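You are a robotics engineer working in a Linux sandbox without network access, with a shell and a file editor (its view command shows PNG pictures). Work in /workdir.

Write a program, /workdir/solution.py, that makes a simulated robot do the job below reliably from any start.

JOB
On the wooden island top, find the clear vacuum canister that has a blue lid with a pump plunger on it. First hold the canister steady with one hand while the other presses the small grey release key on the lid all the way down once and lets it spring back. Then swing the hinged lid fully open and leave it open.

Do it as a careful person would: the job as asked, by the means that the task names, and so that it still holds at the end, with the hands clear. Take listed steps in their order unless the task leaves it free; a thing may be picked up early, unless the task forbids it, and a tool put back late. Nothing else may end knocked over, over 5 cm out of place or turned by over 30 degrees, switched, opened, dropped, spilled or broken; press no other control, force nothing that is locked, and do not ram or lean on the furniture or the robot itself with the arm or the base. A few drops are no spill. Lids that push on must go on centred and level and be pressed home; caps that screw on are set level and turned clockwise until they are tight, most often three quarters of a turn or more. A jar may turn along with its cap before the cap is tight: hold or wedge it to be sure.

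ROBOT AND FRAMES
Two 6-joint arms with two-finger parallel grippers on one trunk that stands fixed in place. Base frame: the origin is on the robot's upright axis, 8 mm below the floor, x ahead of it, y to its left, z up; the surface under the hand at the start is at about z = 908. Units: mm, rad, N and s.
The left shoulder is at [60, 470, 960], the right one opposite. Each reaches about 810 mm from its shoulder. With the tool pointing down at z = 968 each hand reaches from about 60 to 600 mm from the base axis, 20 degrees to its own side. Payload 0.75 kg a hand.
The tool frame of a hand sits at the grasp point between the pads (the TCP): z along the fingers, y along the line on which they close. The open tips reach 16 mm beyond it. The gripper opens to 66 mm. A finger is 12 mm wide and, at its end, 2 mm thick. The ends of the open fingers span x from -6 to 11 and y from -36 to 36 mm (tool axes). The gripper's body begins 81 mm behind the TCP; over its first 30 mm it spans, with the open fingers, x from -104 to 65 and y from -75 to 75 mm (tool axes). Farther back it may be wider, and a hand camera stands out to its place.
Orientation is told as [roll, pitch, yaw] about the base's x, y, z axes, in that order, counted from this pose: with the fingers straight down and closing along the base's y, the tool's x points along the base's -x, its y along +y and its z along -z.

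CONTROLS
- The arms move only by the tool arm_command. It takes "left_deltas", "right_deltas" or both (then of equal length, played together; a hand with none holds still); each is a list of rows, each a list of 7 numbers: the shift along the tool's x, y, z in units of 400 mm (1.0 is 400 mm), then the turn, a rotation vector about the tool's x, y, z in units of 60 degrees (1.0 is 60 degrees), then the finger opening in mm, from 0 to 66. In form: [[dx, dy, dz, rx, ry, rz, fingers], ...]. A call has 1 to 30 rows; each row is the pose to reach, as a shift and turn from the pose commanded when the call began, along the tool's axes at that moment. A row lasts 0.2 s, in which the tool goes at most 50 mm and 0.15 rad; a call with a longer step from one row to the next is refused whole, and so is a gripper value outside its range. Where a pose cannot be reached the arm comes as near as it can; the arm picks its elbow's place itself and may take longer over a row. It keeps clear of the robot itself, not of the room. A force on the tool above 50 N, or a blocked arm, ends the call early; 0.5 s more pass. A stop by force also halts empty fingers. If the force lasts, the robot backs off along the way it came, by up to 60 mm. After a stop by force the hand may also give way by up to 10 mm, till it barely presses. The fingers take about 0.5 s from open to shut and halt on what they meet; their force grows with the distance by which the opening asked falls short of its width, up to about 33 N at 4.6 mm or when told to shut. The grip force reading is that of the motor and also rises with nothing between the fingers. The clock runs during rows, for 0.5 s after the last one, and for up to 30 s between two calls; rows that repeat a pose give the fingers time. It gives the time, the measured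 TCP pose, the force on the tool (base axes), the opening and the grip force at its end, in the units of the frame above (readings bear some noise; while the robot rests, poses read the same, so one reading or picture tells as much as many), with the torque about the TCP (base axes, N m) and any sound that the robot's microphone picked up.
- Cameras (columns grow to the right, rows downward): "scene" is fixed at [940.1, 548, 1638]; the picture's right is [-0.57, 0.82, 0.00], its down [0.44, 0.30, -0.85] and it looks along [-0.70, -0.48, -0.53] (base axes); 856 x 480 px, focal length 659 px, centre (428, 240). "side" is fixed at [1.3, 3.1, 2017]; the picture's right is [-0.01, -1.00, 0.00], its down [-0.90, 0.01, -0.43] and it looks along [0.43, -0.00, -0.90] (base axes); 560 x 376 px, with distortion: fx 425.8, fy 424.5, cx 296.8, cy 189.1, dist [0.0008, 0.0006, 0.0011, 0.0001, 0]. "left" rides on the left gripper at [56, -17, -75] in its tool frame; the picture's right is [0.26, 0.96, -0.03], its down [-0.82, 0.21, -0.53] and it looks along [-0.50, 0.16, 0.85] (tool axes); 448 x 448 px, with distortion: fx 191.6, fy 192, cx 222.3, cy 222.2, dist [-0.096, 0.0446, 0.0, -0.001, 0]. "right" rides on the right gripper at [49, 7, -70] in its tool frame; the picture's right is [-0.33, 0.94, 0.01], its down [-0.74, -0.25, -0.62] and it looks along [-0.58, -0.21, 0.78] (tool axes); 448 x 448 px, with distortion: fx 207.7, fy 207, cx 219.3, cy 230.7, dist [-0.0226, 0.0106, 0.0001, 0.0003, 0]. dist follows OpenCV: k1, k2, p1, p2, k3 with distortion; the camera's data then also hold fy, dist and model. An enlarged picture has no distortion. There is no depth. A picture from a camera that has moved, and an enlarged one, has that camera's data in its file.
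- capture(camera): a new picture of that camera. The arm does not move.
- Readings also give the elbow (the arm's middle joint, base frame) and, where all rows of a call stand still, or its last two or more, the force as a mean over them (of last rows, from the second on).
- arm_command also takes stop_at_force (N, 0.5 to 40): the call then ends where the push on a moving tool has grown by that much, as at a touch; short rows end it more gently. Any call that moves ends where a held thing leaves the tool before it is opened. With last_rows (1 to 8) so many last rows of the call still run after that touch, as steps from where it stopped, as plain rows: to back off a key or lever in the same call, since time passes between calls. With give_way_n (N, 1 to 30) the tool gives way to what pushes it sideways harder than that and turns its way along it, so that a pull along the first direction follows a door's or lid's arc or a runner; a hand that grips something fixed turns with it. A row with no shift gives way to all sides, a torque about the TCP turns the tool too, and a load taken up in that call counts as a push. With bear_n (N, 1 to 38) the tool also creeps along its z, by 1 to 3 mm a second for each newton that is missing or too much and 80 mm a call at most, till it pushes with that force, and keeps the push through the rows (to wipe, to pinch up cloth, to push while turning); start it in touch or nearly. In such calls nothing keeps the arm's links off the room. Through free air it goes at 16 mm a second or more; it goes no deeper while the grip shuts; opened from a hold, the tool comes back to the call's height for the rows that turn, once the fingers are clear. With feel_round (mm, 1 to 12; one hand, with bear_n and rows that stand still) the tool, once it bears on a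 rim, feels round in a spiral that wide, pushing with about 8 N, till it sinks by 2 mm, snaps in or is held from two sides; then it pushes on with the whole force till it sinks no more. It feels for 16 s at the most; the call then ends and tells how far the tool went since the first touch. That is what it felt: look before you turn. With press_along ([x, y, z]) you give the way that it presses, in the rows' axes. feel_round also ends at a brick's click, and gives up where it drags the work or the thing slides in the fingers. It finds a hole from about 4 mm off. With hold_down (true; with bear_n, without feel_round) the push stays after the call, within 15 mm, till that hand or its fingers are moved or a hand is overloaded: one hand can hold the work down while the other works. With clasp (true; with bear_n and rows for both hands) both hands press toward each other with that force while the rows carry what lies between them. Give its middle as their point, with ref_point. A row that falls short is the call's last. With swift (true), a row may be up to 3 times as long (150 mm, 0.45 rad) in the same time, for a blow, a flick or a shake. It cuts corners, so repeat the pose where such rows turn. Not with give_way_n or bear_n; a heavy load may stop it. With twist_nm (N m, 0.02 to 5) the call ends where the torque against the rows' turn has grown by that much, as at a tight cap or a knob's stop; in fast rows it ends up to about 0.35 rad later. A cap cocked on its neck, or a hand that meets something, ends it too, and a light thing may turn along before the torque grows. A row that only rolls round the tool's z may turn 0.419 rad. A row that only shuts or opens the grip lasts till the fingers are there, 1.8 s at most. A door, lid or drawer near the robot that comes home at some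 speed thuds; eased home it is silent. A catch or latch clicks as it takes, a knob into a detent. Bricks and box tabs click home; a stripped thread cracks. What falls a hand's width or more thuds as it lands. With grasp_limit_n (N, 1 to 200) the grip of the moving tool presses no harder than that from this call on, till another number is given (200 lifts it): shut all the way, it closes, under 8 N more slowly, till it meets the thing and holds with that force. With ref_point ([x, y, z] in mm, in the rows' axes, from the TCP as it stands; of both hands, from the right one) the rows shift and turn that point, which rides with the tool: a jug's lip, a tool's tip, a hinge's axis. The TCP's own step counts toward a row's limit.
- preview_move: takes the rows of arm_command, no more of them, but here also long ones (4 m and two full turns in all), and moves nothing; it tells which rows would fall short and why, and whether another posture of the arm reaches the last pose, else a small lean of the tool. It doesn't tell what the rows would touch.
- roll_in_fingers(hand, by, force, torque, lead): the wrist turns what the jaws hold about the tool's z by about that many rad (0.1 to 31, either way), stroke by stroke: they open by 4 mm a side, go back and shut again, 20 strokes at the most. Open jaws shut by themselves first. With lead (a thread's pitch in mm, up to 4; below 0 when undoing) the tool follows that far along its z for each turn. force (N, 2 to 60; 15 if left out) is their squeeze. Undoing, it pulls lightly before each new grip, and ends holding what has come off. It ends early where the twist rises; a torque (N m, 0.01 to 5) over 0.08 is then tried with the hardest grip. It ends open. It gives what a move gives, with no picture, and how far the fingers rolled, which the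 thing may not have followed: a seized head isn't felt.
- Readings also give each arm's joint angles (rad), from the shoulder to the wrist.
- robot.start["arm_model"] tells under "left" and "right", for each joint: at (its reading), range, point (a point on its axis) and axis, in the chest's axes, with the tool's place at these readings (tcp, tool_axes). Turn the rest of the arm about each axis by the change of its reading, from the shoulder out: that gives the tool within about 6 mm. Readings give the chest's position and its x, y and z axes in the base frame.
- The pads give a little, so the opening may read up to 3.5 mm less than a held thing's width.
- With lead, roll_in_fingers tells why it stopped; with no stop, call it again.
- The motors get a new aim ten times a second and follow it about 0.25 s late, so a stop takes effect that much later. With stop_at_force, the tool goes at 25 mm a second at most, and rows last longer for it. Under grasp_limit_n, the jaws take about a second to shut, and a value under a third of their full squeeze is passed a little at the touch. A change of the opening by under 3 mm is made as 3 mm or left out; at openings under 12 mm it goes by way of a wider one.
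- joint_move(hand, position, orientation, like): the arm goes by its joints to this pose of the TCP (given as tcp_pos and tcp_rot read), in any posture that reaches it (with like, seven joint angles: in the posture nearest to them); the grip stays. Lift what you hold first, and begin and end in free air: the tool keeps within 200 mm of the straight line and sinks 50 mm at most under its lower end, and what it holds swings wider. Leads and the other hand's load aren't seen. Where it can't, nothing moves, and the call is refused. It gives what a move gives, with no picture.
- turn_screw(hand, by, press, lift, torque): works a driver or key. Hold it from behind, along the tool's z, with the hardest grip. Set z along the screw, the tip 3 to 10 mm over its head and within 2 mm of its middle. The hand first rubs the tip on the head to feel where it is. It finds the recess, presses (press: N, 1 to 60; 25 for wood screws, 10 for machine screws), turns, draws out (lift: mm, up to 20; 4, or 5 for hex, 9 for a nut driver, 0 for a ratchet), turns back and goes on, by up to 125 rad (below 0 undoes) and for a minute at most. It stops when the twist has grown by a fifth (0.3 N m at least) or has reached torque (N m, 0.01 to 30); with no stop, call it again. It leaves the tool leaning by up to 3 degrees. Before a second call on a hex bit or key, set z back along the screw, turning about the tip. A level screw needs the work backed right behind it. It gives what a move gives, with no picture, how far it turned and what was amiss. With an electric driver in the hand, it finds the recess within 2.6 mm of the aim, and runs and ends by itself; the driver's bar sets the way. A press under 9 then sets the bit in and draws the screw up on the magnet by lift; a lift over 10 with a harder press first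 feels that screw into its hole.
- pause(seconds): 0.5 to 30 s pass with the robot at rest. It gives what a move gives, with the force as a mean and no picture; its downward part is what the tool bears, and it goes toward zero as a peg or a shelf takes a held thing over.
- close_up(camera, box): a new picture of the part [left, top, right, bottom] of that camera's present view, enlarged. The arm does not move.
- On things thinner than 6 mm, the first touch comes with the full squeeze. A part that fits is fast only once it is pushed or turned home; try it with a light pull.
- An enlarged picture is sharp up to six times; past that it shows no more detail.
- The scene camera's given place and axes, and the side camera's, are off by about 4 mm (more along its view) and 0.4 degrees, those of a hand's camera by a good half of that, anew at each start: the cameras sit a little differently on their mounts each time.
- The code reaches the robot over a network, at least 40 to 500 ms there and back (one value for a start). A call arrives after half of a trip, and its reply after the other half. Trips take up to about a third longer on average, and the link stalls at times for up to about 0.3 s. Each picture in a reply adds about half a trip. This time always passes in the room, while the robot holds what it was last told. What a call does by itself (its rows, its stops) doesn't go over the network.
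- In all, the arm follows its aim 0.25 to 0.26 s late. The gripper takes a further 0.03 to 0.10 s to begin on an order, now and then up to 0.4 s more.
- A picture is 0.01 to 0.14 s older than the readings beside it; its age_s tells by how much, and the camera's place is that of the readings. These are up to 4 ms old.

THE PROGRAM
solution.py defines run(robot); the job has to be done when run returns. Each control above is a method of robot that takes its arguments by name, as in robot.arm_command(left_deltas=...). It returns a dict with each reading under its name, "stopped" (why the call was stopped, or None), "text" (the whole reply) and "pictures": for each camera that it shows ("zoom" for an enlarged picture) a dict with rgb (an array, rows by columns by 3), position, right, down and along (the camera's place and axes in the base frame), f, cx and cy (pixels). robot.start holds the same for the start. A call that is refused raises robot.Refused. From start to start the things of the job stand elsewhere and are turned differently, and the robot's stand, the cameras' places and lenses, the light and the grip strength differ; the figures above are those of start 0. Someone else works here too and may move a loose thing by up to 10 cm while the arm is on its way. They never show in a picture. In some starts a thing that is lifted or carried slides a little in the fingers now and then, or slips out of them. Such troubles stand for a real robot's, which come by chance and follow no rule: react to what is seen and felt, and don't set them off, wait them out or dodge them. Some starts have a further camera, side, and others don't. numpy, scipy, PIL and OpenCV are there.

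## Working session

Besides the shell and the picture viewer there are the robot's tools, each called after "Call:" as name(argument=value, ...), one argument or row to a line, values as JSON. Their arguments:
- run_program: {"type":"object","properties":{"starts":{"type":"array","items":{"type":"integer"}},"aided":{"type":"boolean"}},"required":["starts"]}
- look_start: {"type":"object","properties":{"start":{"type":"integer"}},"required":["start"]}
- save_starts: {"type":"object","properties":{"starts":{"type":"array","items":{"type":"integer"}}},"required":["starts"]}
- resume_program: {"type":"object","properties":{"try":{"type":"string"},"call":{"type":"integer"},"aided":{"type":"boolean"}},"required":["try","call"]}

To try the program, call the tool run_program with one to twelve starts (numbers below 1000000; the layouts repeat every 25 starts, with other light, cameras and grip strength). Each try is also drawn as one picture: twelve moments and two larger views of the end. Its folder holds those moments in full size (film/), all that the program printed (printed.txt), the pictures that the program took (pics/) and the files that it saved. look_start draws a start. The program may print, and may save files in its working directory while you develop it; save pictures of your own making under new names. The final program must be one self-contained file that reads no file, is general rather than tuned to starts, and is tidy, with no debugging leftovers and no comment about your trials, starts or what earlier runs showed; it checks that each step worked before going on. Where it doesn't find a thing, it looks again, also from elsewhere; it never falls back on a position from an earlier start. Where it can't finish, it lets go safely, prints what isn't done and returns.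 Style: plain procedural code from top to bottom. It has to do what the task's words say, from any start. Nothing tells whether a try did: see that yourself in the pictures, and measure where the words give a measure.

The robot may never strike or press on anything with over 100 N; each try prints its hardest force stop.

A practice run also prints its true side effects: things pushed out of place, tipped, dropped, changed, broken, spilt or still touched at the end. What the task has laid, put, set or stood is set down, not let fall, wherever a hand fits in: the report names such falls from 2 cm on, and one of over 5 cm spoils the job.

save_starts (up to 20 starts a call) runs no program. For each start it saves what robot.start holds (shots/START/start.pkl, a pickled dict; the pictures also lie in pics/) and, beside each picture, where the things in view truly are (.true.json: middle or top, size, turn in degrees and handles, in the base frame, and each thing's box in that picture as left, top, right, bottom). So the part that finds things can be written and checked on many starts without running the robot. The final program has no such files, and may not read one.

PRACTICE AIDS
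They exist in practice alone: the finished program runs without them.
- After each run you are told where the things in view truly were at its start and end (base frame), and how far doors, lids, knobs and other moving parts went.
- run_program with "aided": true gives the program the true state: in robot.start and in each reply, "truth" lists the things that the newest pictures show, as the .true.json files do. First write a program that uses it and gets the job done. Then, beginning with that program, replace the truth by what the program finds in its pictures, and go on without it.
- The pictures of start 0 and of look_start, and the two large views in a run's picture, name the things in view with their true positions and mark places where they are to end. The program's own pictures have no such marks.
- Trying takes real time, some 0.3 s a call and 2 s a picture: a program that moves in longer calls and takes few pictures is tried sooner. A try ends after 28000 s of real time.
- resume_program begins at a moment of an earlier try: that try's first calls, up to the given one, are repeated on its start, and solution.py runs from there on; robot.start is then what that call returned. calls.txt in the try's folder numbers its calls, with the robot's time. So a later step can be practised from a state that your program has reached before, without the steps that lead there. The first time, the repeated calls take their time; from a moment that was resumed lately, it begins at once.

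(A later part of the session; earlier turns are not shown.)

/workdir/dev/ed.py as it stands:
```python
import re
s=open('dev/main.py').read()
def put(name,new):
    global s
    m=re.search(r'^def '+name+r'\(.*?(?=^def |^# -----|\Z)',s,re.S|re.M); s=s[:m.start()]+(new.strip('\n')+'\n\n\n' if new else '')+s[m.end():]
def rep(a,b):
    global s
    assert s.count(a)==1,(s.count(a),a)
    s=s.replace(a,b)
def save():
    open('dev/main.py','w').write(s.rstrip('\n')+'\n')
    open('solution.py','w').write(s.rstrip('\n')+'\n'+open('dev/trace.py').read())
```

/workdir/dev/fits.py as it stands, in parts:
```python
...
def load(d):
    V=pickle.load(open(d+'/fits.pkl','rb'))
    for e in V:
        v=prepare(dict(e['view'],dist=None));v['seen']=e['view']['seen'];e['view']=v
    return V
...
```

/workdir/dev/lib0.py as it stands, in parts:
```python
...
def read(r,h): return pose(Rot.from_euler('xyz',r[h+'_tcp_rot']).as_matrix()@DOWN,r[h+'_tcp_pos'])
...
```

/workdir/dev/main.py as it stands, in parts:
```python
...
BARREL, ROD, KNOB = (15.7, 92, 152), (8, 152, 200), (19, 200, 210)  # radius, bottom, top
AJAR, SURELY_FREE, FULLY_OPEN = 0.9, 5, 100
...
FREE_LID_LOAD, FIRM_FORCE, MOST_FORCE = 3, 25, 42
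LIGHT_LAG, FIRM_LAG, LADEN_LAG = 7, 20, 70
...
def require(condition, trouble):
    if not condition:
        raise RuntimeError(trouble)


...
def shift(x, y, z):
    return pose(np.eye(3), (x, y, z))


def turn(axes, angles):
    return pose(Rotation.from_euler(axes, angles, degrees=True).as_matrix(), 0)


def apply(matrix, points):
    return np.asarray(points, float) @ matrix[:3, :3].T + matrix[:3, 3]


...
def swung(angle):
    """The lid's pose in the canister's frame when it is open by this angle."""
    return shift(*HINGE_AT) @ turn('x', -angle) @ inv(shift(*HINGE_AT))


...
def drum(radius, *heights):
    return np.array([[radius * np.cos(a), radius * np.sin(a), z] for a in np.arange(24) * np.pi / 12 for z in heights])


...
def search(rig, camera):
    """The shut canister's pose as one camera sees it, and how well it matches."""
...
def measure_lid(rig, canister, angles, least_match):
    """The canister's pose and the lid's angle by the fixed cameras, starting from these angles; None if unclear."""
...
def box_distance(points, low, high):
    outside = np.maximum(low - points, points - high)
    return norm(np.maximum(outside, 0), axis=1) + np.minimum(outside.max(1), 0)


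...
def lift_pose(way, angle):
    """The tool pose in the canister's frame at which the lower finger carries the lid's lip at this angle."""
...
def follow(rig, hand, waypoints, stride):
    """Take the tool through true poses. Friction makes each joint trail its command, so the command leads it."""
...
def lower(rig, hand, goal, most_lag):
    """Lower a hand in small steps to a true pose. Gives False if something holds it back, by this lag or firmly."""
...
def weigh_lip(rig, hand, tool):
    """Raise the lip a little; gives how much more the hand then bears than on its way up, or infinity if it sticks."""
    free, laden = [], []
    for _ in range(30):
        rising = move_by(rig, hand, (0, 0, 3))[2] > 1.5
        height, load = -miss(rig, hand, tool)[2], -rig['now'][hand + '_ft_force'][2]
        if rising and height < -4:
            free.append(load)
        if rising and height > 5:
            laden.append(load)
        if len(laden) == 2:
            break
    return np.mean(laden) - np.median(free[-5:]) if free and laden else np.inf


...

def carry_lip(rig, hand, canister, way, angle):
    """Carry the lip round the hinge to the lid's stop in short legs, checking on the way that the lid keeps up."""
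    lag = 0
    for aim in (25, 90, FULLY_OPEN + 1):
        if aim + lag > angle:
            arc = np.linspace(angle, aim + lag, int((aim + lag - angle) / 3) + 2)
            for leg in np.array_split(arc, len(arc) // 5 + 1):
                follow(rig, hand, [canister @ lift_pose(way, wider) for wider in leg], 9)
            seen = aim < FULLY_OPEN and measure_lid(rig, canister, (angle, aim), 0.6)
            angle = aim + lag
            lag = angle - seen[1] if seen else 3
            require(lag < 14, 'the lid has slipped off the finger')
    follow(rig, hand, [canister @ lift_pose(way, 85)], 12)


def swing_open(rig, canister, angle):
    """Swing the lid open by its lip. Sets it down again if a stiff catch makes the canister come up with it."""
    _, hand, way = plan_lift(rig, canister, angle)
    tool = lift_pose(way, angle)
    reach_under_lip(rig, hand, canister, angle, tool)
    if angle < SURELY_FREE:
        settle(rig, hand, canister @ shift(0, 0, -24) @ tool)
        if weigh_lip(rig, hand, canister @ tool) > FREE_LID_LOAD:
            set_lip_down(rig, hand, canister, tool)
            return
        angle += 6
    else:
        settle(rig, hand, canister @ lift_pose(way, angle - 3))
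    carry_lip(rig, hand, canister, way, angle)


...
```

```bash
cd /workdir && cat > dev/tknob.py <<'E'
import json
exec(open('dev/main.py').read())
np.set_printoptions(suppress=True,precision=0)
for i in range(25):
    T={}
    for cam in('scene','side'):
        T.update({t['name']:t for t in json.load(open(f'shots/{i}/pics/000_{cam}.true.json'))['things']})
    c=T['vacuum canister'];C=shift(*(np.array(c['centre'])-[0,0,40]))@turn('z',c['yaw'])
    K=np.vstack([apply(C@swung(a),drum(*KNOB)) for a in (80,90,100)])
    r=[]
    for n,t in T.items():
        if 'vacuum' in n or 'size' not in t or 'centre' not in t: continue
        B=shift(*t['centre'])@turn('z',t.get('yaw') or 0);h=np.array(t['size'])/2
        r.append((round(box_distance(apply(inv(B),K),-h,h).min()),n,t['size']))
    print(i,sorted(r)[0])
E
python3 dev/tknob.py
```

```text
0 (33, 'green shaker bottle', [84.0, 80.0, 165.0])
1 (58, 'green shaker bottle', [84.0, 80.0, 165.0])
2 (212, 'green shaker bottle', [84.0, 80.0, 165.0])
3 (225, 'powder scoop', [129.0, 44.0, 30.0])
4 (147, 'green shaker lid', [88.0, 88.0, 52.0])
5 (573, 'green shaker lid', [88.0, 88.0, 52.0])
6 (200, 'green shaker lid', [88.0, 88.0, 52.0])
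7 (200, 'powder scoop', [129.0, 44.0, 30.0])
8 (220, 'green shaker lid', [88.0, 88.0, 52.0])
9 (673, 'green shaker lid', [88.0, 88.0, 52.0])
10 (107, 'green shaker bottle', [84.0, 80.0, 165.0])
11 (338, 'green shaker lid', [88.0, 88.0, 52.0])
12 (471, 'powder scoop', [129.0, 44.0, 30.0])Traceback (most recent call last):
  File "/workdir/dev/tknob.py", line 15, in <module>
    print(i,sorted(r)[0])
            ~~~~~~~~~^^^
IndexError: list index out of range
```

```bash
cd /workdir && sed -n '88,100p' runs/044_start102/trace.txt | cut -c1-160; echo; grep -B3 -A3 -m1 "## weigh" runs/042_start102/trace.txt | cut -c1-160; echo; sed -n '170,206p' runs/044_start111/trace.txt | grep -v "weigh_<" | cut -c1-170; grep "sight\|plan_" runs/044_start111/trace.txt | cut -c1-140
```

```text
97.1 l weigh_<swing_ 1 [-20.7 -68.2  71.5] [-20.5 -38.6 130.6] F [  0   1 -14] op 66.1 0.6 key -0.0 lid 0.1 [517.0, 54.0, 938.0] -122.0 0  
97.9 l weigh_<swing_ 1 [-20.6 -68.5  71.7] [-20.3 -38.5 130.7] F [  1   0 -15] op 66.1 0.2 key -0.0 lid 0.1 [517.0, 54.0, 938.0] -122.0 0  
98.7 l weigh_<swing_ 1 [-20.7 -68.2  73.5] [-20.4 -38.2 132.4] F [  2   2 -15] op 66.1 0.3 key -0.0 lid 0.1 [517.0, 54.0, 939.0] -122.0 1  
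99.5 l weigh_<swing_ 1 [-20.9 -68.7  77.1] [-20.6 -38.7 136. ] F [  2   1 -14] op 66.1 0.3 key -0.0 lid 0.1 [518.0, 53.0, 940.0] -122.0 2  
100.3 l weigh_<swing_ 1 [-20.6 -68.2  80.5] [-20.3 -38.1 139.4] F [  1   2 -15] op 66.1 0.8 key -0.0 lid 0.1 [519.0, 53.0, 941.0] -121.0 3  
101.1 l weigh_<swing_ 1 [-20.6 -68.6  83. ] [-20.2 -38.6 141.9] F [  2   0 -14] op 66.1 0.3 key -0.0 lid 0.1 [519.0, 53.0, 942.0] -121.0 3  
## weigh_lip 6.85 [0.95, 0.89] ('true', 0.1, [519.0, 53.0, 942.0], -121.0, 3)
101.9 l lower<set_li 1 [-20.7 -71.3  84. ] [-20.  -41.7 143.1] F [ 11 -16  -6] op 66.1 0.9 key -0.0 lid 0.1 [520.0, 53.0, 942.0] -122.0 3  
102.9 l lower<set_li 2 [-19.3 -70.3  91.6] [-18.6 -42.2 151. ] F [ 3 -7  2] op 65.7 0.0 key -0.0 lid -0.0 [525.0, 51.0, 938.0] -124.0 0  
103.7 l lower<set_li 1 [-18.8 -70.7  90.4] [-18.2 -42.6 149.8] F [ 4 -7  3] op 65.7 0.0 key -0.0 lid -0.0 [525.0, 51.0, 938.0] -124.0 0  
104.5 l lower<set_li 1 [-18.5 -70.4  90.3] [-18.1 -42.6 149.9] F [ 2 -5  5] op 65.7 0.1 key -0.0 lid -0.0 [525.0, 51.0, 938.0] -124.0 0  
105.3 l lower<set_li 1 [-18.4 -70.2  90.1] [-18.2 -42.7 149.7] F [ 1 -3  7] op 65.7 0.0 key -0.0 lid -0.0 [525.0, 51.0, 938.0] -124.0 0  
106.1 l lower<set_li 1 [-18.5 -69.7  88. ] [-18.3 -42.4 147.7] F [ 1 -2  6] op 65.7 0.0 key -0.0 lid -0.0 [525.0, 51.0, 938.0] -124.0 0  

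92.5 l weigh_<swing_ 1 [-22.3 -68.5  77.8] [-22.1 -38.5 136.7] F [  0   0 -15] op 66.1 1.9 key -0.0 lid 0.1 [518.0, 53.0, 941.0] -121.0 2  
93.3 l weigh_<swing_ 1 [-22.5 -68.8  80.3] [-22.5 -38.9 139.3] F [  2   0 -14] op 66.1 1.0 key -0.0 lid 0.1 [518.0, 53.0, 941.0] -121.0 3  
94.1 l weigh_<swing_ 1 [-22.4 -69.1  83.9] [-22.2 -39.2 142.8] F [  2   0 -14] op 66.1 1.8 key -0.0 lid 0.1 [519.0, 53.0, 942.0] -121.0 4  
## weigh_lip 5.75 [0.93, 0.94] ('true', 0.1, [519.0, 53.0, 942.0], -121.0, 4)
94.9 l lower<set_li 1 [-20.5 -70.9  85.2] [-20.  -41.4 144.3] F [ 14 -16  -6] op 66.1 1.6 key -0.0 lid 0.1 [519.0, 52.0, 942.0] -121.0 4  
95.9 l lower<set_li 2 [-20.2 -70.7  85.2] [-19.4 -41.9 144.3] F [ 3 -4  1] op 65.7 0.1 key -0.0 lid 0.0 [524.0, 50.0, 939.0] -123.0 0  
96.7 l lower<set_li 1 [-19.9 -69.3  87. ] [-18.9 -41.1 146.3] F [ 3 -6  2] op 65.7 0.0 key -0.0 lid -0.0 [525.0, 50.0, 938.0] -123.0 0  

189.7 l settle<reach_ 1 [-46.2 -75.4  63.2] [-45.4 -58.6 126.7] F [ 3 -8 -4] op 65.7 0.0 key -0.0 lid 2.6 [479.0, 14.0, 945.0] -61.0 0  
190.4 l settle<reach_ 1 [-43.4 -76.5  68.1] [-43.5 -59.2 131.4] F [ 0 -2 -8] op 65.7 0.0 key -0.0 lid 2.6 [479.0, 14.0, 945.0] -61.0 0  
191.6 l settle<swing_ 3 [-44.9 -70.9  62.5] [-45.1 -53.9 125.9] F [ 1 -7  2] op 65.7 0.1 key -0.0 lid 2.6 [479.0, 14.0, 945.0] -61.0 0  
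192.4 l settle<swing_ 1 [-44.6 -71.1  61.3] [-45.  -54.  124.5] F [-1 -7  4] op 65.5 0.0 key -0.0 lid 2.6 [479.0, 14.0, 945.0] -61.0 0  
193.1 l settle<swing_ 1 [-45.1 -70.2  61. ] [-45.8 -52.6 124.4] F [-7 15  1] op 65.8 0.3 key -0.0 lid 2.5 [480.0, 14.0, 945.0] -61.0 0  
193.9 l settle<swing_ 1 [-44.4 -69.8  60.7] [-44.6 -52.9 124. ] F [-4 -1  5] op 65.5 0.1 key -0.0 lid 2.5 [480.0, 14.0, 945.0] -61.0 0  
## weigh_lip -0.45 [0.72, 0.53] ('true', 10.2, [482.0, 16.0, 945.0], -62.0, 0)
207.8 l carry_<swing_ 4 [-45.4 -66.3 118.4] [-45.4 -49.1 181.9] F [ 1 -2 -9] op 65.8 0.5 key -0.0 lid 19.4 [482.0, 16.0, 945.0] -62.0 0  
209.0 l carry_<swing_ 3 [-44.8 -59.5 137.8] [-44.8 -42.6 201.4] F [-1 -3 -8] op 65.8 0.4 key -0.0 lid 27.8 [482.0, 16.0, 945.0] -62.0 0  
## measure_lid [(array([482.7,  13.2, 914.9]), -62.7), 27.3] [0.94, 0.96] ('true', 27.8, [482.0, 16.0, 945.0], -62.0, 0)
210.8 l carry_<swing_ 5 [-44.3 -44.3 162. ] [-44.5 -26.7 225.3] F [-2 -3 -8] op 65.7 0.3 key -0.0 lid 39.6 [482.0, 16.0, 945.0] -62.0 0  
212.3 l carry_<swing_ 5 [-45.3 -16.2 183.4] [-45.5   0.8 246.8] F [-2 -3 -7] op 65.7 0.7 key -0.0 lid 54.2 [482.0, 16.0, 945.0] -62.0 0  
213.7 l carry_<swing_ 4 [-44.8   8.9 192.5] [-45.   26.1 255.9] F [-2 -3 -7] op 65.7 0.1 key -0.0 lid 65.8 [482.0, 16.0, 945.0] -62.0 0  
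215.1 l carry_<swing_ 4 [-45.1  30.7 200.6] [-45.   47.7 264. ] F [ 0 -3 -6] op 65.7 0.4 key -0.0 lid 76.3 [482.0, 16.0, 945.0] -62.0 0  
216.4 l carry_<swing_ 4 [-46.9  57.  211.3] [-47.5  74.1 274.7] F [-8 10 -5] op 65.7 0.1 key -0.0 lid 88.5 [482.0, 16.0, 945.0] -62.0 0  
## measure_lid [(array([501.9,  30.6, 919.9]), -62.5), 77.55] [0.56, 0.74] ('true', 88.5, [482.0, 16.0, 945.0], -62.0, 0)
218.2 l carry_<swing_ 5 [-46.8  80.8 210.9] [-47.4  97.5 274.4] F [-11  13  -5] op 65.7 0.0 key -0.0 lid 98.9 [482.0, 16.0, 945.0] -62.0 0  
219.6 l carry_<swing_ 4 [-42.6  99.1 203.3] [-43.  116.2 266.4] F [-13  10  -2] op 65.4 0.1 key -0.0 lid 100.0 [486.0, 22.0, 948.0] -65.0 3  
221.2 l carry_<swing_ 5 [-45.1  56.1 191.9] [-43.5  72.6 255.5] F [ 12 -15   1] op 65.7 0.1 key -0.0 lid 100.0 [485.0, 23.0, 945.0] -66.0 0  
222.9 l clear_ 6 [-76.5   1.  251.4] [-75.2  17.7 315. ] F [ 1 -1 -6] op 65.7 0.0 key -0.0 lid 100.0 [485.0, 23.0, 945.0] -66.0 0  
227.1 l swing_<clear_ 18 [-510.9   73.1  223.6] [-453.7   40.8  225.5] F [11  0  8] op 65.7 0.0 key -0.0 lid 100.0 [485.0, 23.0, 945.0] -66.0 0  
## plan_release [1.93, 'left', (array([-68.2, -16.5,  89. ]), -90.0), 'right', (array([ 52.1, -45.2, 114.7]), -38.5)] [0.92, 0.88] 
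  sight left 4 0.91 E [ 6.6 12.6 11.9] [-2.   0.3  4.1]
  sight left 5 0.89 E [ 6.5 13.4 11.7] [-1.4  0.2  4. ]
  sight right 6 0.92 E [ 6.1  8.  17.5] [-2.5 -2.  -0.3]
  sight right 7 0.85 E [ 8.6  7.7 17.5] [-2.  -1.2  0.4]
## plan_lift [1.05, 'left', (-45, 15, 30, 180, 0, 0)] [0.9, 0.9] ('true', -0.0, [475.0, 11.0, 945.0], -59.0, 0)
  sight left 10 0.81 E [ 0.1  1.9 13.2] [-2.3  2.2  4.1]
  sight left 11 0.57 E [-4.5  3.8 16.5] [-2.1  1.4  4.6]
## plan_tap [0.86, (array([-23.5, -67.1, 110.8]), 0.0), 'right'] [0.9, 0.89] ('true', -0.0, [479.0, 14.0, 945.0], -61.0, 0)
  sight right 14 0.89 E [16.9 -1.   8.2] [-2.3  1.2  0.4]
  sight right 15 0.84 E [19.8 -2.6 11.7] [-1.4  2.3  0.8]
## plan_lift [1.05, 'left', (-45, 15, 30, 180, 0, 0)] [0.92, 0.91] ('true', 2.6, [479.0, 14.0, 945.0], -61.0, 0)
  sight left 18 0.72 E [ 3.1 15.8  8.8] [-2.6  2.9  3.3]
  sight left 19 0.53 E [ 5.4 15.   7.6] [-3.7  2.3  5.2]
```

```bash
cd /workdir && ls runs/043_start107/pics | grep png | tr '\n' ' '; python3 - <<'E'
import glob
from PIL import Image
f=sorted(glob.glob('/workdir/runs/043_start107/pics/*zoom.png'))[-2:]
I=[Image.open(x) for x in f];W=Image.new('RGB',(sum(i.width for i in I),max(i.height for i in I)));x=0
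for i in I:W.paste(i,(x,0));x+=i.width
W.save('/workdir/pics/h.png')
E
echo; grep -m24 "weigh_<" runs/044_start107/trace.txt | cut -c1-150; for s in 102 104 107 111 112 113; do grep -A30 "carry_" runs/044_start$s/trace.txt | grep "## meas" | sed 's/.*), \([-0-9.]*\)\] .*true., \([0-9.]*\).*/\1 \2;/' | tr '\n' ' '; echo; done
```

```text
126_scene.png 127_side.png 128_left.png 129_right.png 130_scene.png 131_scene.png 132_zoom.png 133_zoom.png 
104.2 l weigh_<swing_ 2 [ 19.6 -70.7  52.1] [ 18.8 -53.5 115.8] F [-8  8 -3] op 66.0 0.1 key -0.0 lid -0.0 [470.0, -106.0, 935.0] 154.0 0  
105.1 l weigh_<swing_ 1 [ 19.5 -70.8  52.2] [ 18.8 -53.5 115.9] F [-8  6 -5] op 66.0 0.1 key -0.0 lid -0.0 [470.0, -106.0, 935.0] 154.0 0  
106.2 l weigh_<swing_ 1 [ 20.  -70.8  51.6] [ 19.  -53.5 115.3] F [-2  2 -7] op 66.0 0.1 key -0.0 lid -0.0 [470.0, -106.0, 935.0] 154.0 0  
107.2 l weigh_<swing_ 1 [ 20.4 -70.9  50.6] [ 19.  -53.6 114.3] F [-2  3 -8] op 66.0 0.0 key -0.0 lid -0.0 [470.0, -106.0, 935.0] 154.0 0  
108.2 l weigh_<swing_ 1 [ 20.5 -70.9  50.8] [ 18.6 -53.6 114.5] F [ -1   2 -10] op 66.0 0.0 key -0.0 lid -0.0 [470.0, -106.0, 935.0] 154.0 0  
109.2 l weigh_<swing_ 1 [ 19.7 -70.3  53.5] [ 17.9 -52.9 117.1] F [-1  2 -8] op 66.0 0.1 key -0.0 lid -0.0 [470.0, -106.0, 935.0] 154.0 0  
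110.2 l weigh_<swing_ 1 [ 19.9 -70.3  57.4] [ 18.2 -52.9 121. ] F [ 2  1 -8] op 66.0 0.1 key -0.0 lid -0.0 [470.0, -106.0, 935.0] 154.0 0  
111.2 l weigh_<swing_ 1 [ 20.3 -70.3  59.1] [ 18.4 -52.9 122.8] F [ -1   2 -10] op 66.0 0.2 key -0.0 lid -0.0 [470.0, -106.0, 935.0] 154.0 0  
112.2 l weigh_<swing_ 1 [ 20.4 -70.2  61.1] [ 18.6 -52.8 124.8] F [ 0  1 -9] op 66.0 0.0 key -0.0 lid -0.0 [470.0, -106.0, 935.0] 154.0 0  
113.2 l weigh_<swing_ 1 [ 19.7 -70.1  64.5] [ 17.9 -52.7 128.2] F [-1  1 -9] op 66.0 0.1 key -0.0 lid -0.0 [470.0, -106.0, 935.0] 154.0 0  
114.2 l weigh_<swing_ 1 [ 20.  -70.2  68.5] [ 18.2 -52.9 132.2] F [ 0  1 -9] op 66.0 0.1 key -0.0 lid -0.0 [470.0, -106.0, 935.0] 154.0 0  
115.2 l weigh_<swing_ 1 [ 19.8 -70.2  70.6] [ 17.8 -52.8 134.2] F [ 0  2 -9] op 66.0 0.1 key -0.0 lid -0.0 [470.0, -106.0, 935.0] 154.0 0  
116.2 l weigh_<swing_ 1 [ 20.1 -70.3  72.6] [ 18.2 -52.8 136.2] F [ 0  3 -9] op 66.0 0.1 key -0.0 lid -0.0 [470.0, -106.0, 935.0] 154.0 0  
117.2 l weigh_<swing_ 1 [ 20.3 -70.3  76.3] [ 18.3 -52.9 139.9] F [-1  2 -9] op 66.0 0.1 key -0.0 lid -0.0 [470.0, -106.0, 935.0] 154.0 0  
118.2 l weigh_<swing_ 1 [ 20.6 -70.4  76.3] [ 18.4 -52.8 139.8] F [ -2   1 -11] op 66.0 0.0 key -0.0 lid 0.0 [470.0, -106.0, 935.0] 154.0 0  
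119.1 l weigh_<swing_ 1 [ 20.7 -70.3  76.3] [ 18.2 -52.6 139.8] F [ -1   2 -12] op 66.0 0.1 key -0.0 lid 0.0 [470.0, -106.0, 935.0] 154.0 0  
120.1 l weigh_<swing_ 1 [ 20.7 -70.2  76.3] [ 17.8 -52.3 139.8] F [ -3   2 -12] op 66.0 0.6 key -0.0 lid 0.0 [470.0, -106.0, 935.0] 154.0 0  
121.1 l weigh_<swing_ 1 [ 20.7 -69.9  76.8] [ 17.6 -52.  140.3] F [ -3   3 -14] op 66.0 0.1 key -0.0 lid 0.0 [470.0, -106.0, 935.0] 153.0 0  
122.1 l weigh_<swing_ 1 [ 20.9 -70.1  76.4] [ 17.5 -52.1 139.8] F [  1   1 -15] op 66.0 0.3 key -0.0 lid 0.0 [470.0, -106.0, 935.0] 153.0 0  
123.1 l weigh_<swing_ 1 [ 21.  -69.2  77.5] [ 17.4 -51.1 140.9] F [  0   0 -15] op 66.0 0.6 key -0.0 lid 0.0 [470.0, -107.0, 935.0] 153.0 1  
124.1 l weigh_<swing_ 1 [ 20.8 -68.8  79.4] [ 17.1 -50.6 142.8] F [  4  -1 -17] op 66.0 0.2 key -0.0 lid 0.0 [470.0, -107.0, 936.0] 153.0 1  
125.1 l weigh_<swing_ 1 [ 20.7 -69.2  78.5] [ 16.8 -51.  141.9] F [  8  -5 -17] op 66.0 0.2 key -0.0 lid 0.0 [470.0, -107.0, 936.0] 153.0 1  
126.1 l weigh_<swing_ 1 [ 21.  -69.1  78.6] [ 16.6 -50.9 141.9] F [  5  -4 -19] op 66.0 0.3 key -0.0 lid 0.0 [470.0, -106.0, 936.0] 153.0 1  
127.1 l weigh_<swing_ 1 [ 21.  -68.3  80. ] [ 16.5 -50.1 143.2] F [  5  -4 -19] op 66.0 0.3 key -0.0 lid 0.0 [470.0, -107.0, 936.0] 153.0 1  
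24.45 24.8; 89.88 90.0; 99.22 99.8; 
27.12 27.4; 87.96 88.5; 100.07 100.0; 
25.06 25.1; 91.25 91.2; 100.05 100.0; 
27.3 27.8; 77.55 88.5; 99.7 100.0; 
24.65 24.9; 88.81 89.5; 99.86 100.0; 
24.43 24.7; 92.46 91.7; 100.27 99.9; 
```

View /workdir/pics/h.png

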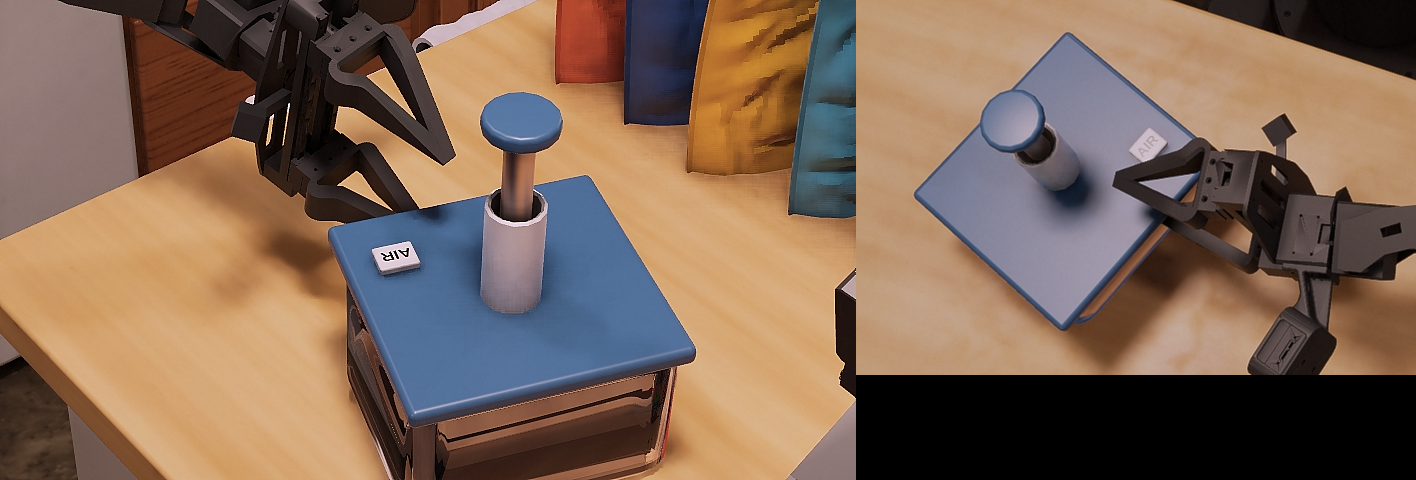

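```bash
cd /workdir && cat > /tmp/e.py <<'E'
exec(open('dev/ed.py').read())
rep("if len(laden) == 2:","if len(laden) == 2 or (len(free) > 2 and load > np.median(free[-5:]) + 3 * FREE_LID_LOAD):")
put('carry_lip','''
def carry_lip(rig, hand, canister, way, angle):
    """Carry the lip round the hinge to the lid's stop in short legs, checking on the way that the lid keeps up."""
    lag = 0
    for aim in (25, 90, FULLY_OPEN + 1):
        goal = aim + np.clip(lag, -4, 4)
        if goal > angle:
            arc = np.linspace(angle, goal, int((goal - angle) / 3) + 2)
            for leg in np.array_split(arc, len(arc) // 5 + 1):
                follow(rig, hand, [canister @ lift_pose(way, wider) for wider in leg], 9)
            seen = aim < FULLY_OPEN and measure_lid(rig, canister, (angle, aim), 0.6)
            angle = goal
            lag = goal - seen[1] if seen else 2
            require(lag < 14, 'the lid has slipped off the finger')
    follow(rig, hand, [canister @ lift_pose(way, 85)], 12)
''')
rep("""> FREE_LID_LOAD:
            set_lip_down""","""> FREE_LID_LOAD:
            lower(rig, hand, canister @ shift(0, -1, -2) @ tool, LADEN_LAG)
            set_lip_down""")
save()
E
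python3 /tmp/e.py
```

```text
(no output)
```

Call:
run_program(
  starts=[102,107,111,114,115,116],
  aided=true,
)

```text
start 102: the program ran to its end; ended at 196 s after 179 calls; force stops 0; side effects: none; picture: runs/045_start102/film.png
truly, at the start (base frame, mm): vacuum canister middle [516.0, 55.0, 938.0], turned -121.0 degrees; vacuum release key middle [456.0, 33.0, 993.0], slid to -0.0 (shut 0.0, open 3.0); vacuum canister lid middle [511.0, 58.0, 986.0], turned to -0.0 degrees (shut 0.0, open 100.0); green shaker lid middle [621.0, -321.0, 1090.0], turned -85.0 degrees; green shaker bottle middle [621.0, -321.0, 981.0], turned -85.0 degrees; kitchen scale tare button middle [598.0, -579.0, 917.0], slid to -0.0 (shut 0.0, open 2.0)
truly, at the end (base frame, mm): vacuum canister middle [523.0, 50.0, 938.0], turned -122.0 degrees; vacuum release key middle [576.0, -43.0, 1088.0], slid to -0.0 (shut 0.0, open 3.0); vacuum canister lid middle [592.0, 6.0, 1056.0], turned to 100.0 degrees (shut 0.0, open 100.0); green shaker lid middle [621.0, -321.0, 1090.0], turned -85.0 degrees; kitchen scale tare button middle [598.0, -579.0, 917.0], slid to -0.0 (shut 0.0, open 2.0); green shaker bottle middle [621.0, -321.0, 981.0], turned -85.0 degrees
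truly, parts that move: vacuum release key slides from 0 (shut) to 3 (open) mm: -0 at the start, -0 to 3 on the way, -0 at the end; vacuum canister lid turns from 0 (shut) to 100 (open) degrees: -0 at the start, -0 to 100 on the way, 100 at the end; kitchen scale tare button slides from 0 (shut) to 2 (open) mm: -0 at the start, -0 to -0 on the way, -0 at the end; vacuum pump plunger slides from 0 (shut) to 40 (open) mm: -0 at the start, -0 to 3.5 on the way, 3.5 at the end; island left drawer slides from 0 (shut) to 300 (open) mm: 0 at the start, 0 to 0 on the way, 0 at the end
The lid is still in its catch, so its lip gets a tap.
Done: the key was pressed and the lid stands open by 99 degrees.

start 107: the program ran to its end; ended at 296 s after 218 calls; force stops 0; side effects: none; picture: runs/045_start107/film.png
truly, at the start (base frame, mm): vacuum canister middle [470.0, -106.0, 935.0], turned 154.0 degrees; vacuum release key middle [443.0, -48.0, 990.0], slid to -0.0 (shut 0.0, open 3.0); vacuum canister lid middle [472.0, -101.0, 983.0], turned to -0.0 degrees (shut 0.0, open 100.0); green shaker lid middle [580.0, -508.0, 1086.0], turned -96.0 degrees; green shaker bottle middle [580.0, -508.0, 977.0], turned -96.0 degrees; powder scoop middle [594.0, -370.0, 902.0], turned -91.0 degrees; vacuum pump plunger middle [470.0, -106.0, 1082.0], slid to -0.0 (shut 0.0, open 40.0); protein tub lid middle [708.0, -537.0, 1010.0], turned -96.0 degrees
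truly, at the end (base frame, mm): vacuum canister middle [473.0, -100.0, 935.0], turned 153.0 degrees; vacuum release key middle [386.0, -161.0, 1085.0], slid to -0.0 (shut 0.0, open 3.0); vacuum canister lid middle [436.0, -173.0, 1052.0], turned to 100.0 degrees (shut 0.0, open 100.0); vacuum pump plunger middle [391.0, -259.0, 1029.0], slid to -0.0 (shut 0.0, open 40.0); green shaker lid middle [580.0, -508.0, 1086.0], turned -96.0 degrees; green shaker bottle middle [580.0, -508.0, 977.0], turned -96.0 degrees; powder scoop middle [594.0, -370.0, 902.0], turned -91.0 degrees; protein tub lid middle [708.0, -537.0, 1010.0], turned -96.0 degrees
truly, parts that move: vacuum release key slides from 0 (shut) to 3 (open) mm: -0 at the start, -0 to 3 on the way, -0 at the end; vacuum canister lid turns from 0 (shut) to 100 (open) degrees: -0 at the start, -0 to 100 on the way, 100 at the end; vacuum pump plunger slides from 0 (shut) to 40 (open) mm: -0 at the start, -0 to -0 on the way, -0 at the end; island left drawer slides from 0 (shut) to 300 (open) mm: 0 at the start, 0 to 0 on the way, 0 at the end
The lid is still in its catch, so its lip gets a tap.
The lid is still in its catch, so its lip gets a tap.
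Done: the key was pressed and the lid stands open by 100 degrees.

start 111: the program ran to its end; ended at 205 s after 188 calls; force stops 0; side effects: none; picture: runs/045_start111/film.png
truly, at the start (base frame, mm): vacuum canister middle [478.0, 18.0, 945.0], turned -55.0 degrees; vacuum release key middle [473.0, -46.0, 1000.0], slid to -0.0 (shut 0.0, open 3.0); vacuum canister lid middle [473.0, 14.0, 993.0], turned to -0.0 degrees (shut 0.0, open 100.0); kitchen scale tare button middle [608.0, -535.0, 924.0], slid to -0.0 (shut 0.0, open 2.0); green shaker lid middle [684.0, -288.0, 1096.0], turned -97.0 degrees
truly, at the end (base frame, mm): vacuum canister middle [477.0, 23.0, 945.0], turned -59.0 degrees; vacuum release key middle [584.0, 30.0, 1095.0], slid to -0.0 (shut 0.0, open 3.0); vacuum canister lid middle [547.0, 66.0, 1062.0], turned to 100.0 degrees (shut 0.0, open 100.0); kitchen scale tare button middle [608.0, -535.0, 924.0], slid to -0.0 (shut 0.0, open 2.0); green shaker lid middle [684.0, -288.0, 1096.0], turned -97.0 degrees
truly, parts that move: vacuum release key slides from 0 (shut) to 3 (open) mm: -0 at the start, -0 to 3 on the way, -0 at the end; vacuum canister lid turns from 0 (shut) to 100 (open) degrees: -0 at the start, -0 to 100 on the way, 100 at the end; kitchen scale tare button slides from 0 (shut) to 2 (open) mm: -0 at the start, -0 to -0 on the way, -0 at the end; vacuum pump plunger slides from 0 (shut) to 40 (open) mm: -0 at the start, -0 to -0 on the way, -0 at the end; island left drawer slides from 0 (shut) to 300 (open) mm: 0 at the start, 0 to 0 on the way, 0 at the end
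The lid is still in its catch, so its lip gets a tap.
Done: the key was pressed and the lid stands open by 100 degrees.

start 114: the program ran to its end; ended at 264 s after 202 calls; force stops 0; side effects: none; picture: runs/045_start114/film.png
truly, at the start (base frame, mm): vacuum canister middle [396.0, 74.0, 949.0], turned 46.0 degrees; vacuum release key middle [459.0, 82.0, 1004.0], slid to -0.0 (shut 0.0, open 3.0); vacuum canister lid middle [400.0, 69.0, 997.0], turned to -0.0 degrees (shut 0.0, open 100.0); green shaker lid middle [592.0, -493.0, 1101.0], turned -94.0 degrees; green shaker bottle middle [592.0, -493.0, 992.0], turned -94.0 degrees; powder scoop middle [600.0, -355.0, 917.0], turned -88.0 degrees; vacuum pump plunger middle [396.0, 74.0, 1097.0], slid to -0.0 (shut 0.0, open 40.0); kitchen scale tare button middle [530.0, -745.0, 928.0], slid to -0.0 (shut 0.0, open 2.0); protein tub lid middle [721.0, -517.0, 1025.0], turned -94.0 degrees
truly, at the end (base frame, mm): vacuum canister middle [394.0, 73.0, 949.0], turned 48.0 degrees; vacuum release key middle [356.0, 173.0, 1099.0], slid to -0.0 (shut 0.0, open 3.0); vacuum canister lid middle [333.0, 127.0, 1067.0], turned to 100.0 degrees (shut 0.0, open 100.0); green shaker lid middle [592.0, -493.0, 1101.0], turned -94.0 degrees; vacuum pump plunger middle [260.0, 192.0, 1044.0], slid to -0.0 (shut 0.0, open 40.0); green shaker bottle middle [592.0, -493.0, 992.0], turned -94.0 degrees; powder scoop middle [600.0, -355.0, 917.0], turned -88.0 degrees; kitchen scale tare button middle [530.0, -745.0, 928.0], slid to -0.0 (shut 0.0, open 2.0); protein tub lid middle [721.0, -517.0, 1025.0], turned -94.0 degrees
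truly, parts that move: vacuum release key slides from 0 (shut) to 3 (open) mm: -0 at the start, -0 to 3 on the way, -0 at the end; vacuum canister lid turns from 0 (shut) to 100 (open) degrees: -0 at the start, -0 to 100 on the way, 100 at the end; vacuum pump plunger slides from 0 (shut) to 40 (open) mm: -0 at the start, -0 to -0 on the way, -0 at the end; kitchen scale tare button slides from 0 (shut) to 2 (open) mm: -0 at the start, -0 to -0 on the way, -0 at the end; island left drawer slides from 0 (shut) to 300 (open) mm: 0 at the start, 0 to 0 on the way, 0 at the end
The lid is still in its catch, so its lip gets a tap.
Done: the key was pressed and the lid stands open by 100 degrees.

start 115: the program ran to its end; ended at 148 s after 108 calls; force stops 0; side effects: none; picture: runs/045_start115/film.png
truly, at the start (base frame, mm): vacuum canister middle [476.0, -13.0, 943.0], turned -25.0 degrees; vacuum release key middle [504.0, -70.0, 998.0], slid to -0.0 (shut 0.0, open 3.0); vacuum canister lid middle [473.0, -18.0, 991.0], turned to -0.0 degrees (shut 0.0, open 100.0); green shaker lid middle [681.0, -407.0, 1094.0], turned -86.0 degrees; green shaker bottle middle [681.0, -407.0, 985.0], turned -86.0 degrees
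truly, at the end (base frame, mm): vacuum canister middle [479.0, -2.0, 943.0], turned -29.0 degrees; vacuum release key middle [569.0, 56.0, 1092.0], slid to -0.0 (shut 0.0, open 3.0); vacuum canister lid middle [519.0, 69.0, 1060.0], turned to 100.0 degrees (shut 0.0, open 100.0); green shaker lid middle [681.0, -407.0, 1094.0], turned -86.0 degrees; green shaker bottle middle [681.0, -407.0, 985.0], turned -86.0 degrees; vacuum pump plunger middle [566.0, 154.0, 1037.0], slid to -0.0 (shut 0.0, open 40.0)
truly, parts that move: vacuum release key slides from 0 (shut) to 3 (open) mm: -0 at the start, -0 to 3 on the way, -0 at the end; vacuum canister lid turns from 0 (shut) to 100 (open) degrees: -0 at the start, -0 to 100 on the way, 100 at the end; vacuum pump plunger slides from 0 (shut) to 40 (open) mm: -0 at the start, -0 to -0 on the way, -0 at the end; island left drawer slides from 0 (shut) to 300 (open) mm: 0 at the start, 0 to 0 on the way, 0 at the end
Done: the key was pressed and the lid stands open by 100 degrees.

start 116: the program ran to its end; ended at 254 s after 181 calls; force stops 0; side effects: none; picture: runs/045_start116/film.png
truly, at the start (base frame, mm): vacuum canister middle [453.0, 112.0, 934.0], turned 158.0 degrees; vacuum release key middle [421.0, 167.0, 989.0], slid to -0.0 (shut 0.0, open 3.0); vacuum canister lid middle [455.0, 117.0, 982.0], turned to -0.0 degrees (shut 0.0, open 100.0); vacuum pump plunger middle [453.0, 112.0, 1081.0], slid to -0.0 (shut 0.0, open 40.0); green shaker lid middle [632.0, -400.0, 1086.0], turned -91.0 degrees; green shaker bottle middle [632.0, -400.0, 977.0], turned -91.0 degrees; kitchen scale tare button middle [581.0, -654.0, 913.0], slid to -0.0 (shut 0.0, open 2.0)
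truly, at the end (base frame, mm): vacuum canister middle [458.0, 114.0, 934.0], turned 158.0 degrees; vacuum release key middle [377.0, 46.0, 1084.0], slid to -0.0 (shut 0.0, open 3.0); vacuum canister lid middle [428.0, 39.0, 1052.0], turned to 100.0 degrees (shut 0.0, open 100.0); green shaker lid middle [632.0, -400.0, 1086.0], turned -91.0 degrees; vacuum pump plunger middle [392.0, -51.0, 1028.0], slid to -0.0 (shut 0.0, open 40.0); green shaker bottle middle [632.0, -400.0, 977.0], turned -91.0 degrees; kitchen scale tare button middle [581.0, -654.0, 913.0], slid to -0.0 (shut 0.0, open 2.0)
truly, parts that move: vacuum release key slides from 0 (shut) to 3 (open) mm: -0 at the start, -0 to 3 on the way, -0 at the end; vacuum canister lid turns from 0 (shut) to 100 (open) degrees: -0 at the start, -0 to 100 on the way, 100 at the end; vacuum pump plunger slides from 0 (shut) to 40 (open) mm: -0 at the start, -0 to -0 on the way, -0 at the end; kitchen scale tare button slides from 0 (shut) to 2 (open) mm: -0 at the start, -0 to -0 on the way, -0 at the end; island left drawer slides from 0 (shut) to 300 (open) mm: 0 at the start, 0 to 0 on the way, 0 at the end
The lid is still in its catch, so its lip gets a tap.
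Done: the key was pressed and the lid stands open by 100 degrees.
```

```bash
cd /workdir && python3 - <<'E'
import re,numpy as np
for s in (102,115,116):
    print('==',s);last=None
    for i,l in enumerate(open(f'runs/045_start{s}/trace.txt')):
        m=re.search(r' lid \S+ \[(\S+), (\S+), (\S+)\] (\S+)',l)
        if m:
            p=np.array([float(m[1]),float(m[2])])
            if last is not None and np.linalg.norm(p-last)>1.9: print(i,l.strip()[:160])
            last=p
E
python3 - <<'E'
import glob
from PIL import Image
f=sorted(glob.glob('/workdir/runs/045_start102/pics/*zoom.png'))[-2:]
I=[Image.open(x) for x in f];W=Image.new('RGB',(sum(i.width for i in I),max(i.height for i in I)));x=0
for i in I:W.paste(i,(x,0));x+=i.width
W.save('/workdir/pics/h.png')
E
```

```text
== 102
170 187.6 l carry_<swing_ 2 [-19.6  85.4 206. ] [-19.1  96.5 270.7] F [-19  20  -4] op 65.7 0.4 key -0.0 lid 100.0 [522.0, 50.0, 938.0] -122.0 0 PLUNGER
== 115
70 105.5 r settle<swing_ 2 [-44.3 -66.9  52.7] [-43.6 -49.6 116.2] F [-12 -10   3] op 65.8 0.0 key -0.0 lid -0.0 [478.0, -12.0, 943.0] -26.0 0
98 138.0 r carry_<swing_ 3 [-44.3  87.  205.2] [-44.5  86.8 271. ] F [-16 -17  -2] op 65.8 0.2 key -0.0 lid 100.0 [479.0, -3.0, 943.0] -29.0 0
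== 116
86 127.3 l lower<swing_ 1 [ 20.5 -68.7  84.1] [ 18.2 -40.9 143.8] F [15 -8 -8] op 65.9 1.1 key -0.0 lid 0.0 [457.0, 113.0, 938.0] 158.0 4
```

View /workdir/pics/h.png

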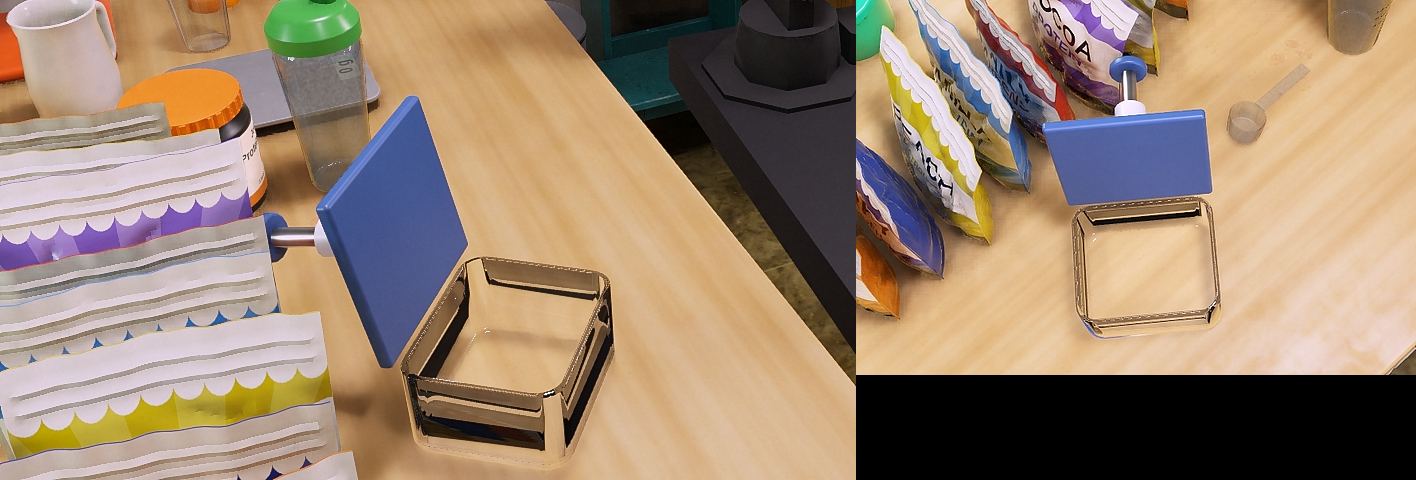

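```bash
cd /workdir && cp dev/main.py solution.py && cp dev/main.py dev/main_v046.py && awk 'length>120{print FILENAME": "FNR}' solution.py; python3 -c "import ast;ast.parse(open('solution.py').read())"; grep -n "truth\|pickle\|_log" solution.py; sed -n '/^def set_lip_down/,/^def set_up/p' solution.py; ls runs | sed 's/.*start//' | sort -nu | tr '\n' ' '
```

```text
def set_lip_down(rig, hand, canister, tool):
    """Lower the finger till it is free of the lip, then draw it out.

    A finger that has slipped past the lip lies on the lid, which squeezes the jaws; it is raised instead.
    """
    if rig['now'][hand + '_opening'] < WIDE - 0.9:
        rig['bearing'].add(hand)
    else:
        lower(rig, hand, canister @ shift(0, -3.5, -10) @ tool, LADEN_LAG)
    ease_off(rig, hand, 1.5)
    move_by(rig, hand, -25 * canister[:3, 1])


def weigh_lip(rig, hand, tool):
    """Raise the lip a little; gives how much more the hand then bears than on its way up, or infinity if it sticks."""
    free, laden = [], []
    for _ in range(30):
        rising = move_by(rig, hand, (0, 0, 3))[2] > 1.5
        height, load = -miss(rig, hand, tool)[2], -rig['now'][hand + '_ft_force'][2]
        if rising and height < -4:
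            free.append(load)
        if rising and height > 5:
            laden.append(load)
        if len(laden) == 2 or (len(free) > 2 and load > np.median(free[-5:]) + 3 * FREE_LID_LOAD):
            break
    return np.mean(laden) - np.median(free[-5:]) if free and laden else np.inf


def tap_lip(rig, canister, stroke):
    """Free a stiff catch by a short, quick tap under the lip, which the canister is too heavy to follow.

    Only the shoulder moves, since no other joint's speed limit may draw the tap out into a lift.
    """
    _, tool, hand = plan_tap(rig, canister)
    reach_under_lip(rig, hand, canister, 0, tool)
    settle(rig, hand, canister @ shift(0, -2.5, 0) @ run_up(tool))
    move_by(rig, hand, (0, 0, 2))
    before = reading(rig, hand)
    per_mm = np.degrees((0, 1, 0, 0, 0, 0)) / norm(before[:3, 3] - rig['shoulder'][hand])
    aims = [tool_at(rig, hand, posture(rig, hand, before) + z * per_mm) for z in (stroke, 72 - 0.3 * stroke)]
    try:
        send(rig, hand, [inv(before) @ aim for aim in aims], swift=True)
    finally:
        rig['lead'][hand][1] *= -1
        set_lip_down(rig, hand, canister, tool)


def carry_lip(rig, hand, canister, way, angle):
    """Carry the lip round the hinge to the lid's stop in short legs, checking on the way that the lid keeps up."""
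    lag = 0
    for aim in (25, 90, FULLY_OPEN + 1):
        goal = aim + np.clip(lag, -4, 4)
        if goal > angle:
            arc = np.linspace(angle, goal, int((goal - angle) / 3) + 2)
            for leg in np.array_split(arc, len(arc) // 5 + 1):
                follow(rig, hand, [canister @ lift_pose(way, wider) for wider in leg], 9)
            seen = aim < FULLY_OPEN and measure_lid(rig, canister, (angle, aim), 0.6)
            angle = goal
            lag = goal - seen[1] if seen else 2
            require(lag < 14, 'the lid has slipped off the finger')
    follow(rig, hand, [canister @ lift_pose(way, 85)], 12)


def swing_open(rig, canister, angle):
    """Swing the lid open by its lip. Sets it down again if a stiff catch makes the canister come up with it."""
    _, hand, way = plan_lift(rig, canister, angle)
    tool = lift_pose(way, angle)
    reach_under_lip(rig, hand, canister, angle, tool)
    if angle < SURELY_FREE:
        settle(rig, hand, canister @ shift(0, 0, -24) @ tool)
        if weigh_lip(rig, hand, canister @ tool) > FREE_LID_LOAD:
            lower(rig, hand, canister @ shift(0, -1, -2) @ tool, LADEN_LAG)
            set_lip_down(rig, hand, canister, tool)
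            return
        angle += 6
    else:
        settle(rig, hand, canister @ lift_pose(way, angle - 3))
    carry_lip(rig, hand, canister, way, angle)


def set_up(robot):
0 1 2 3 4 5 6 7 8 9 10 11 12 13 14 15 16 17 18 19 20 21 22 23 24 26 33 39 43 46 50 51 57 58 62 64 66 68 69 71 72 73 93 100 101 102 103 104 105 106 107 108 109 110 111 112 113 114 115 116 118 
```

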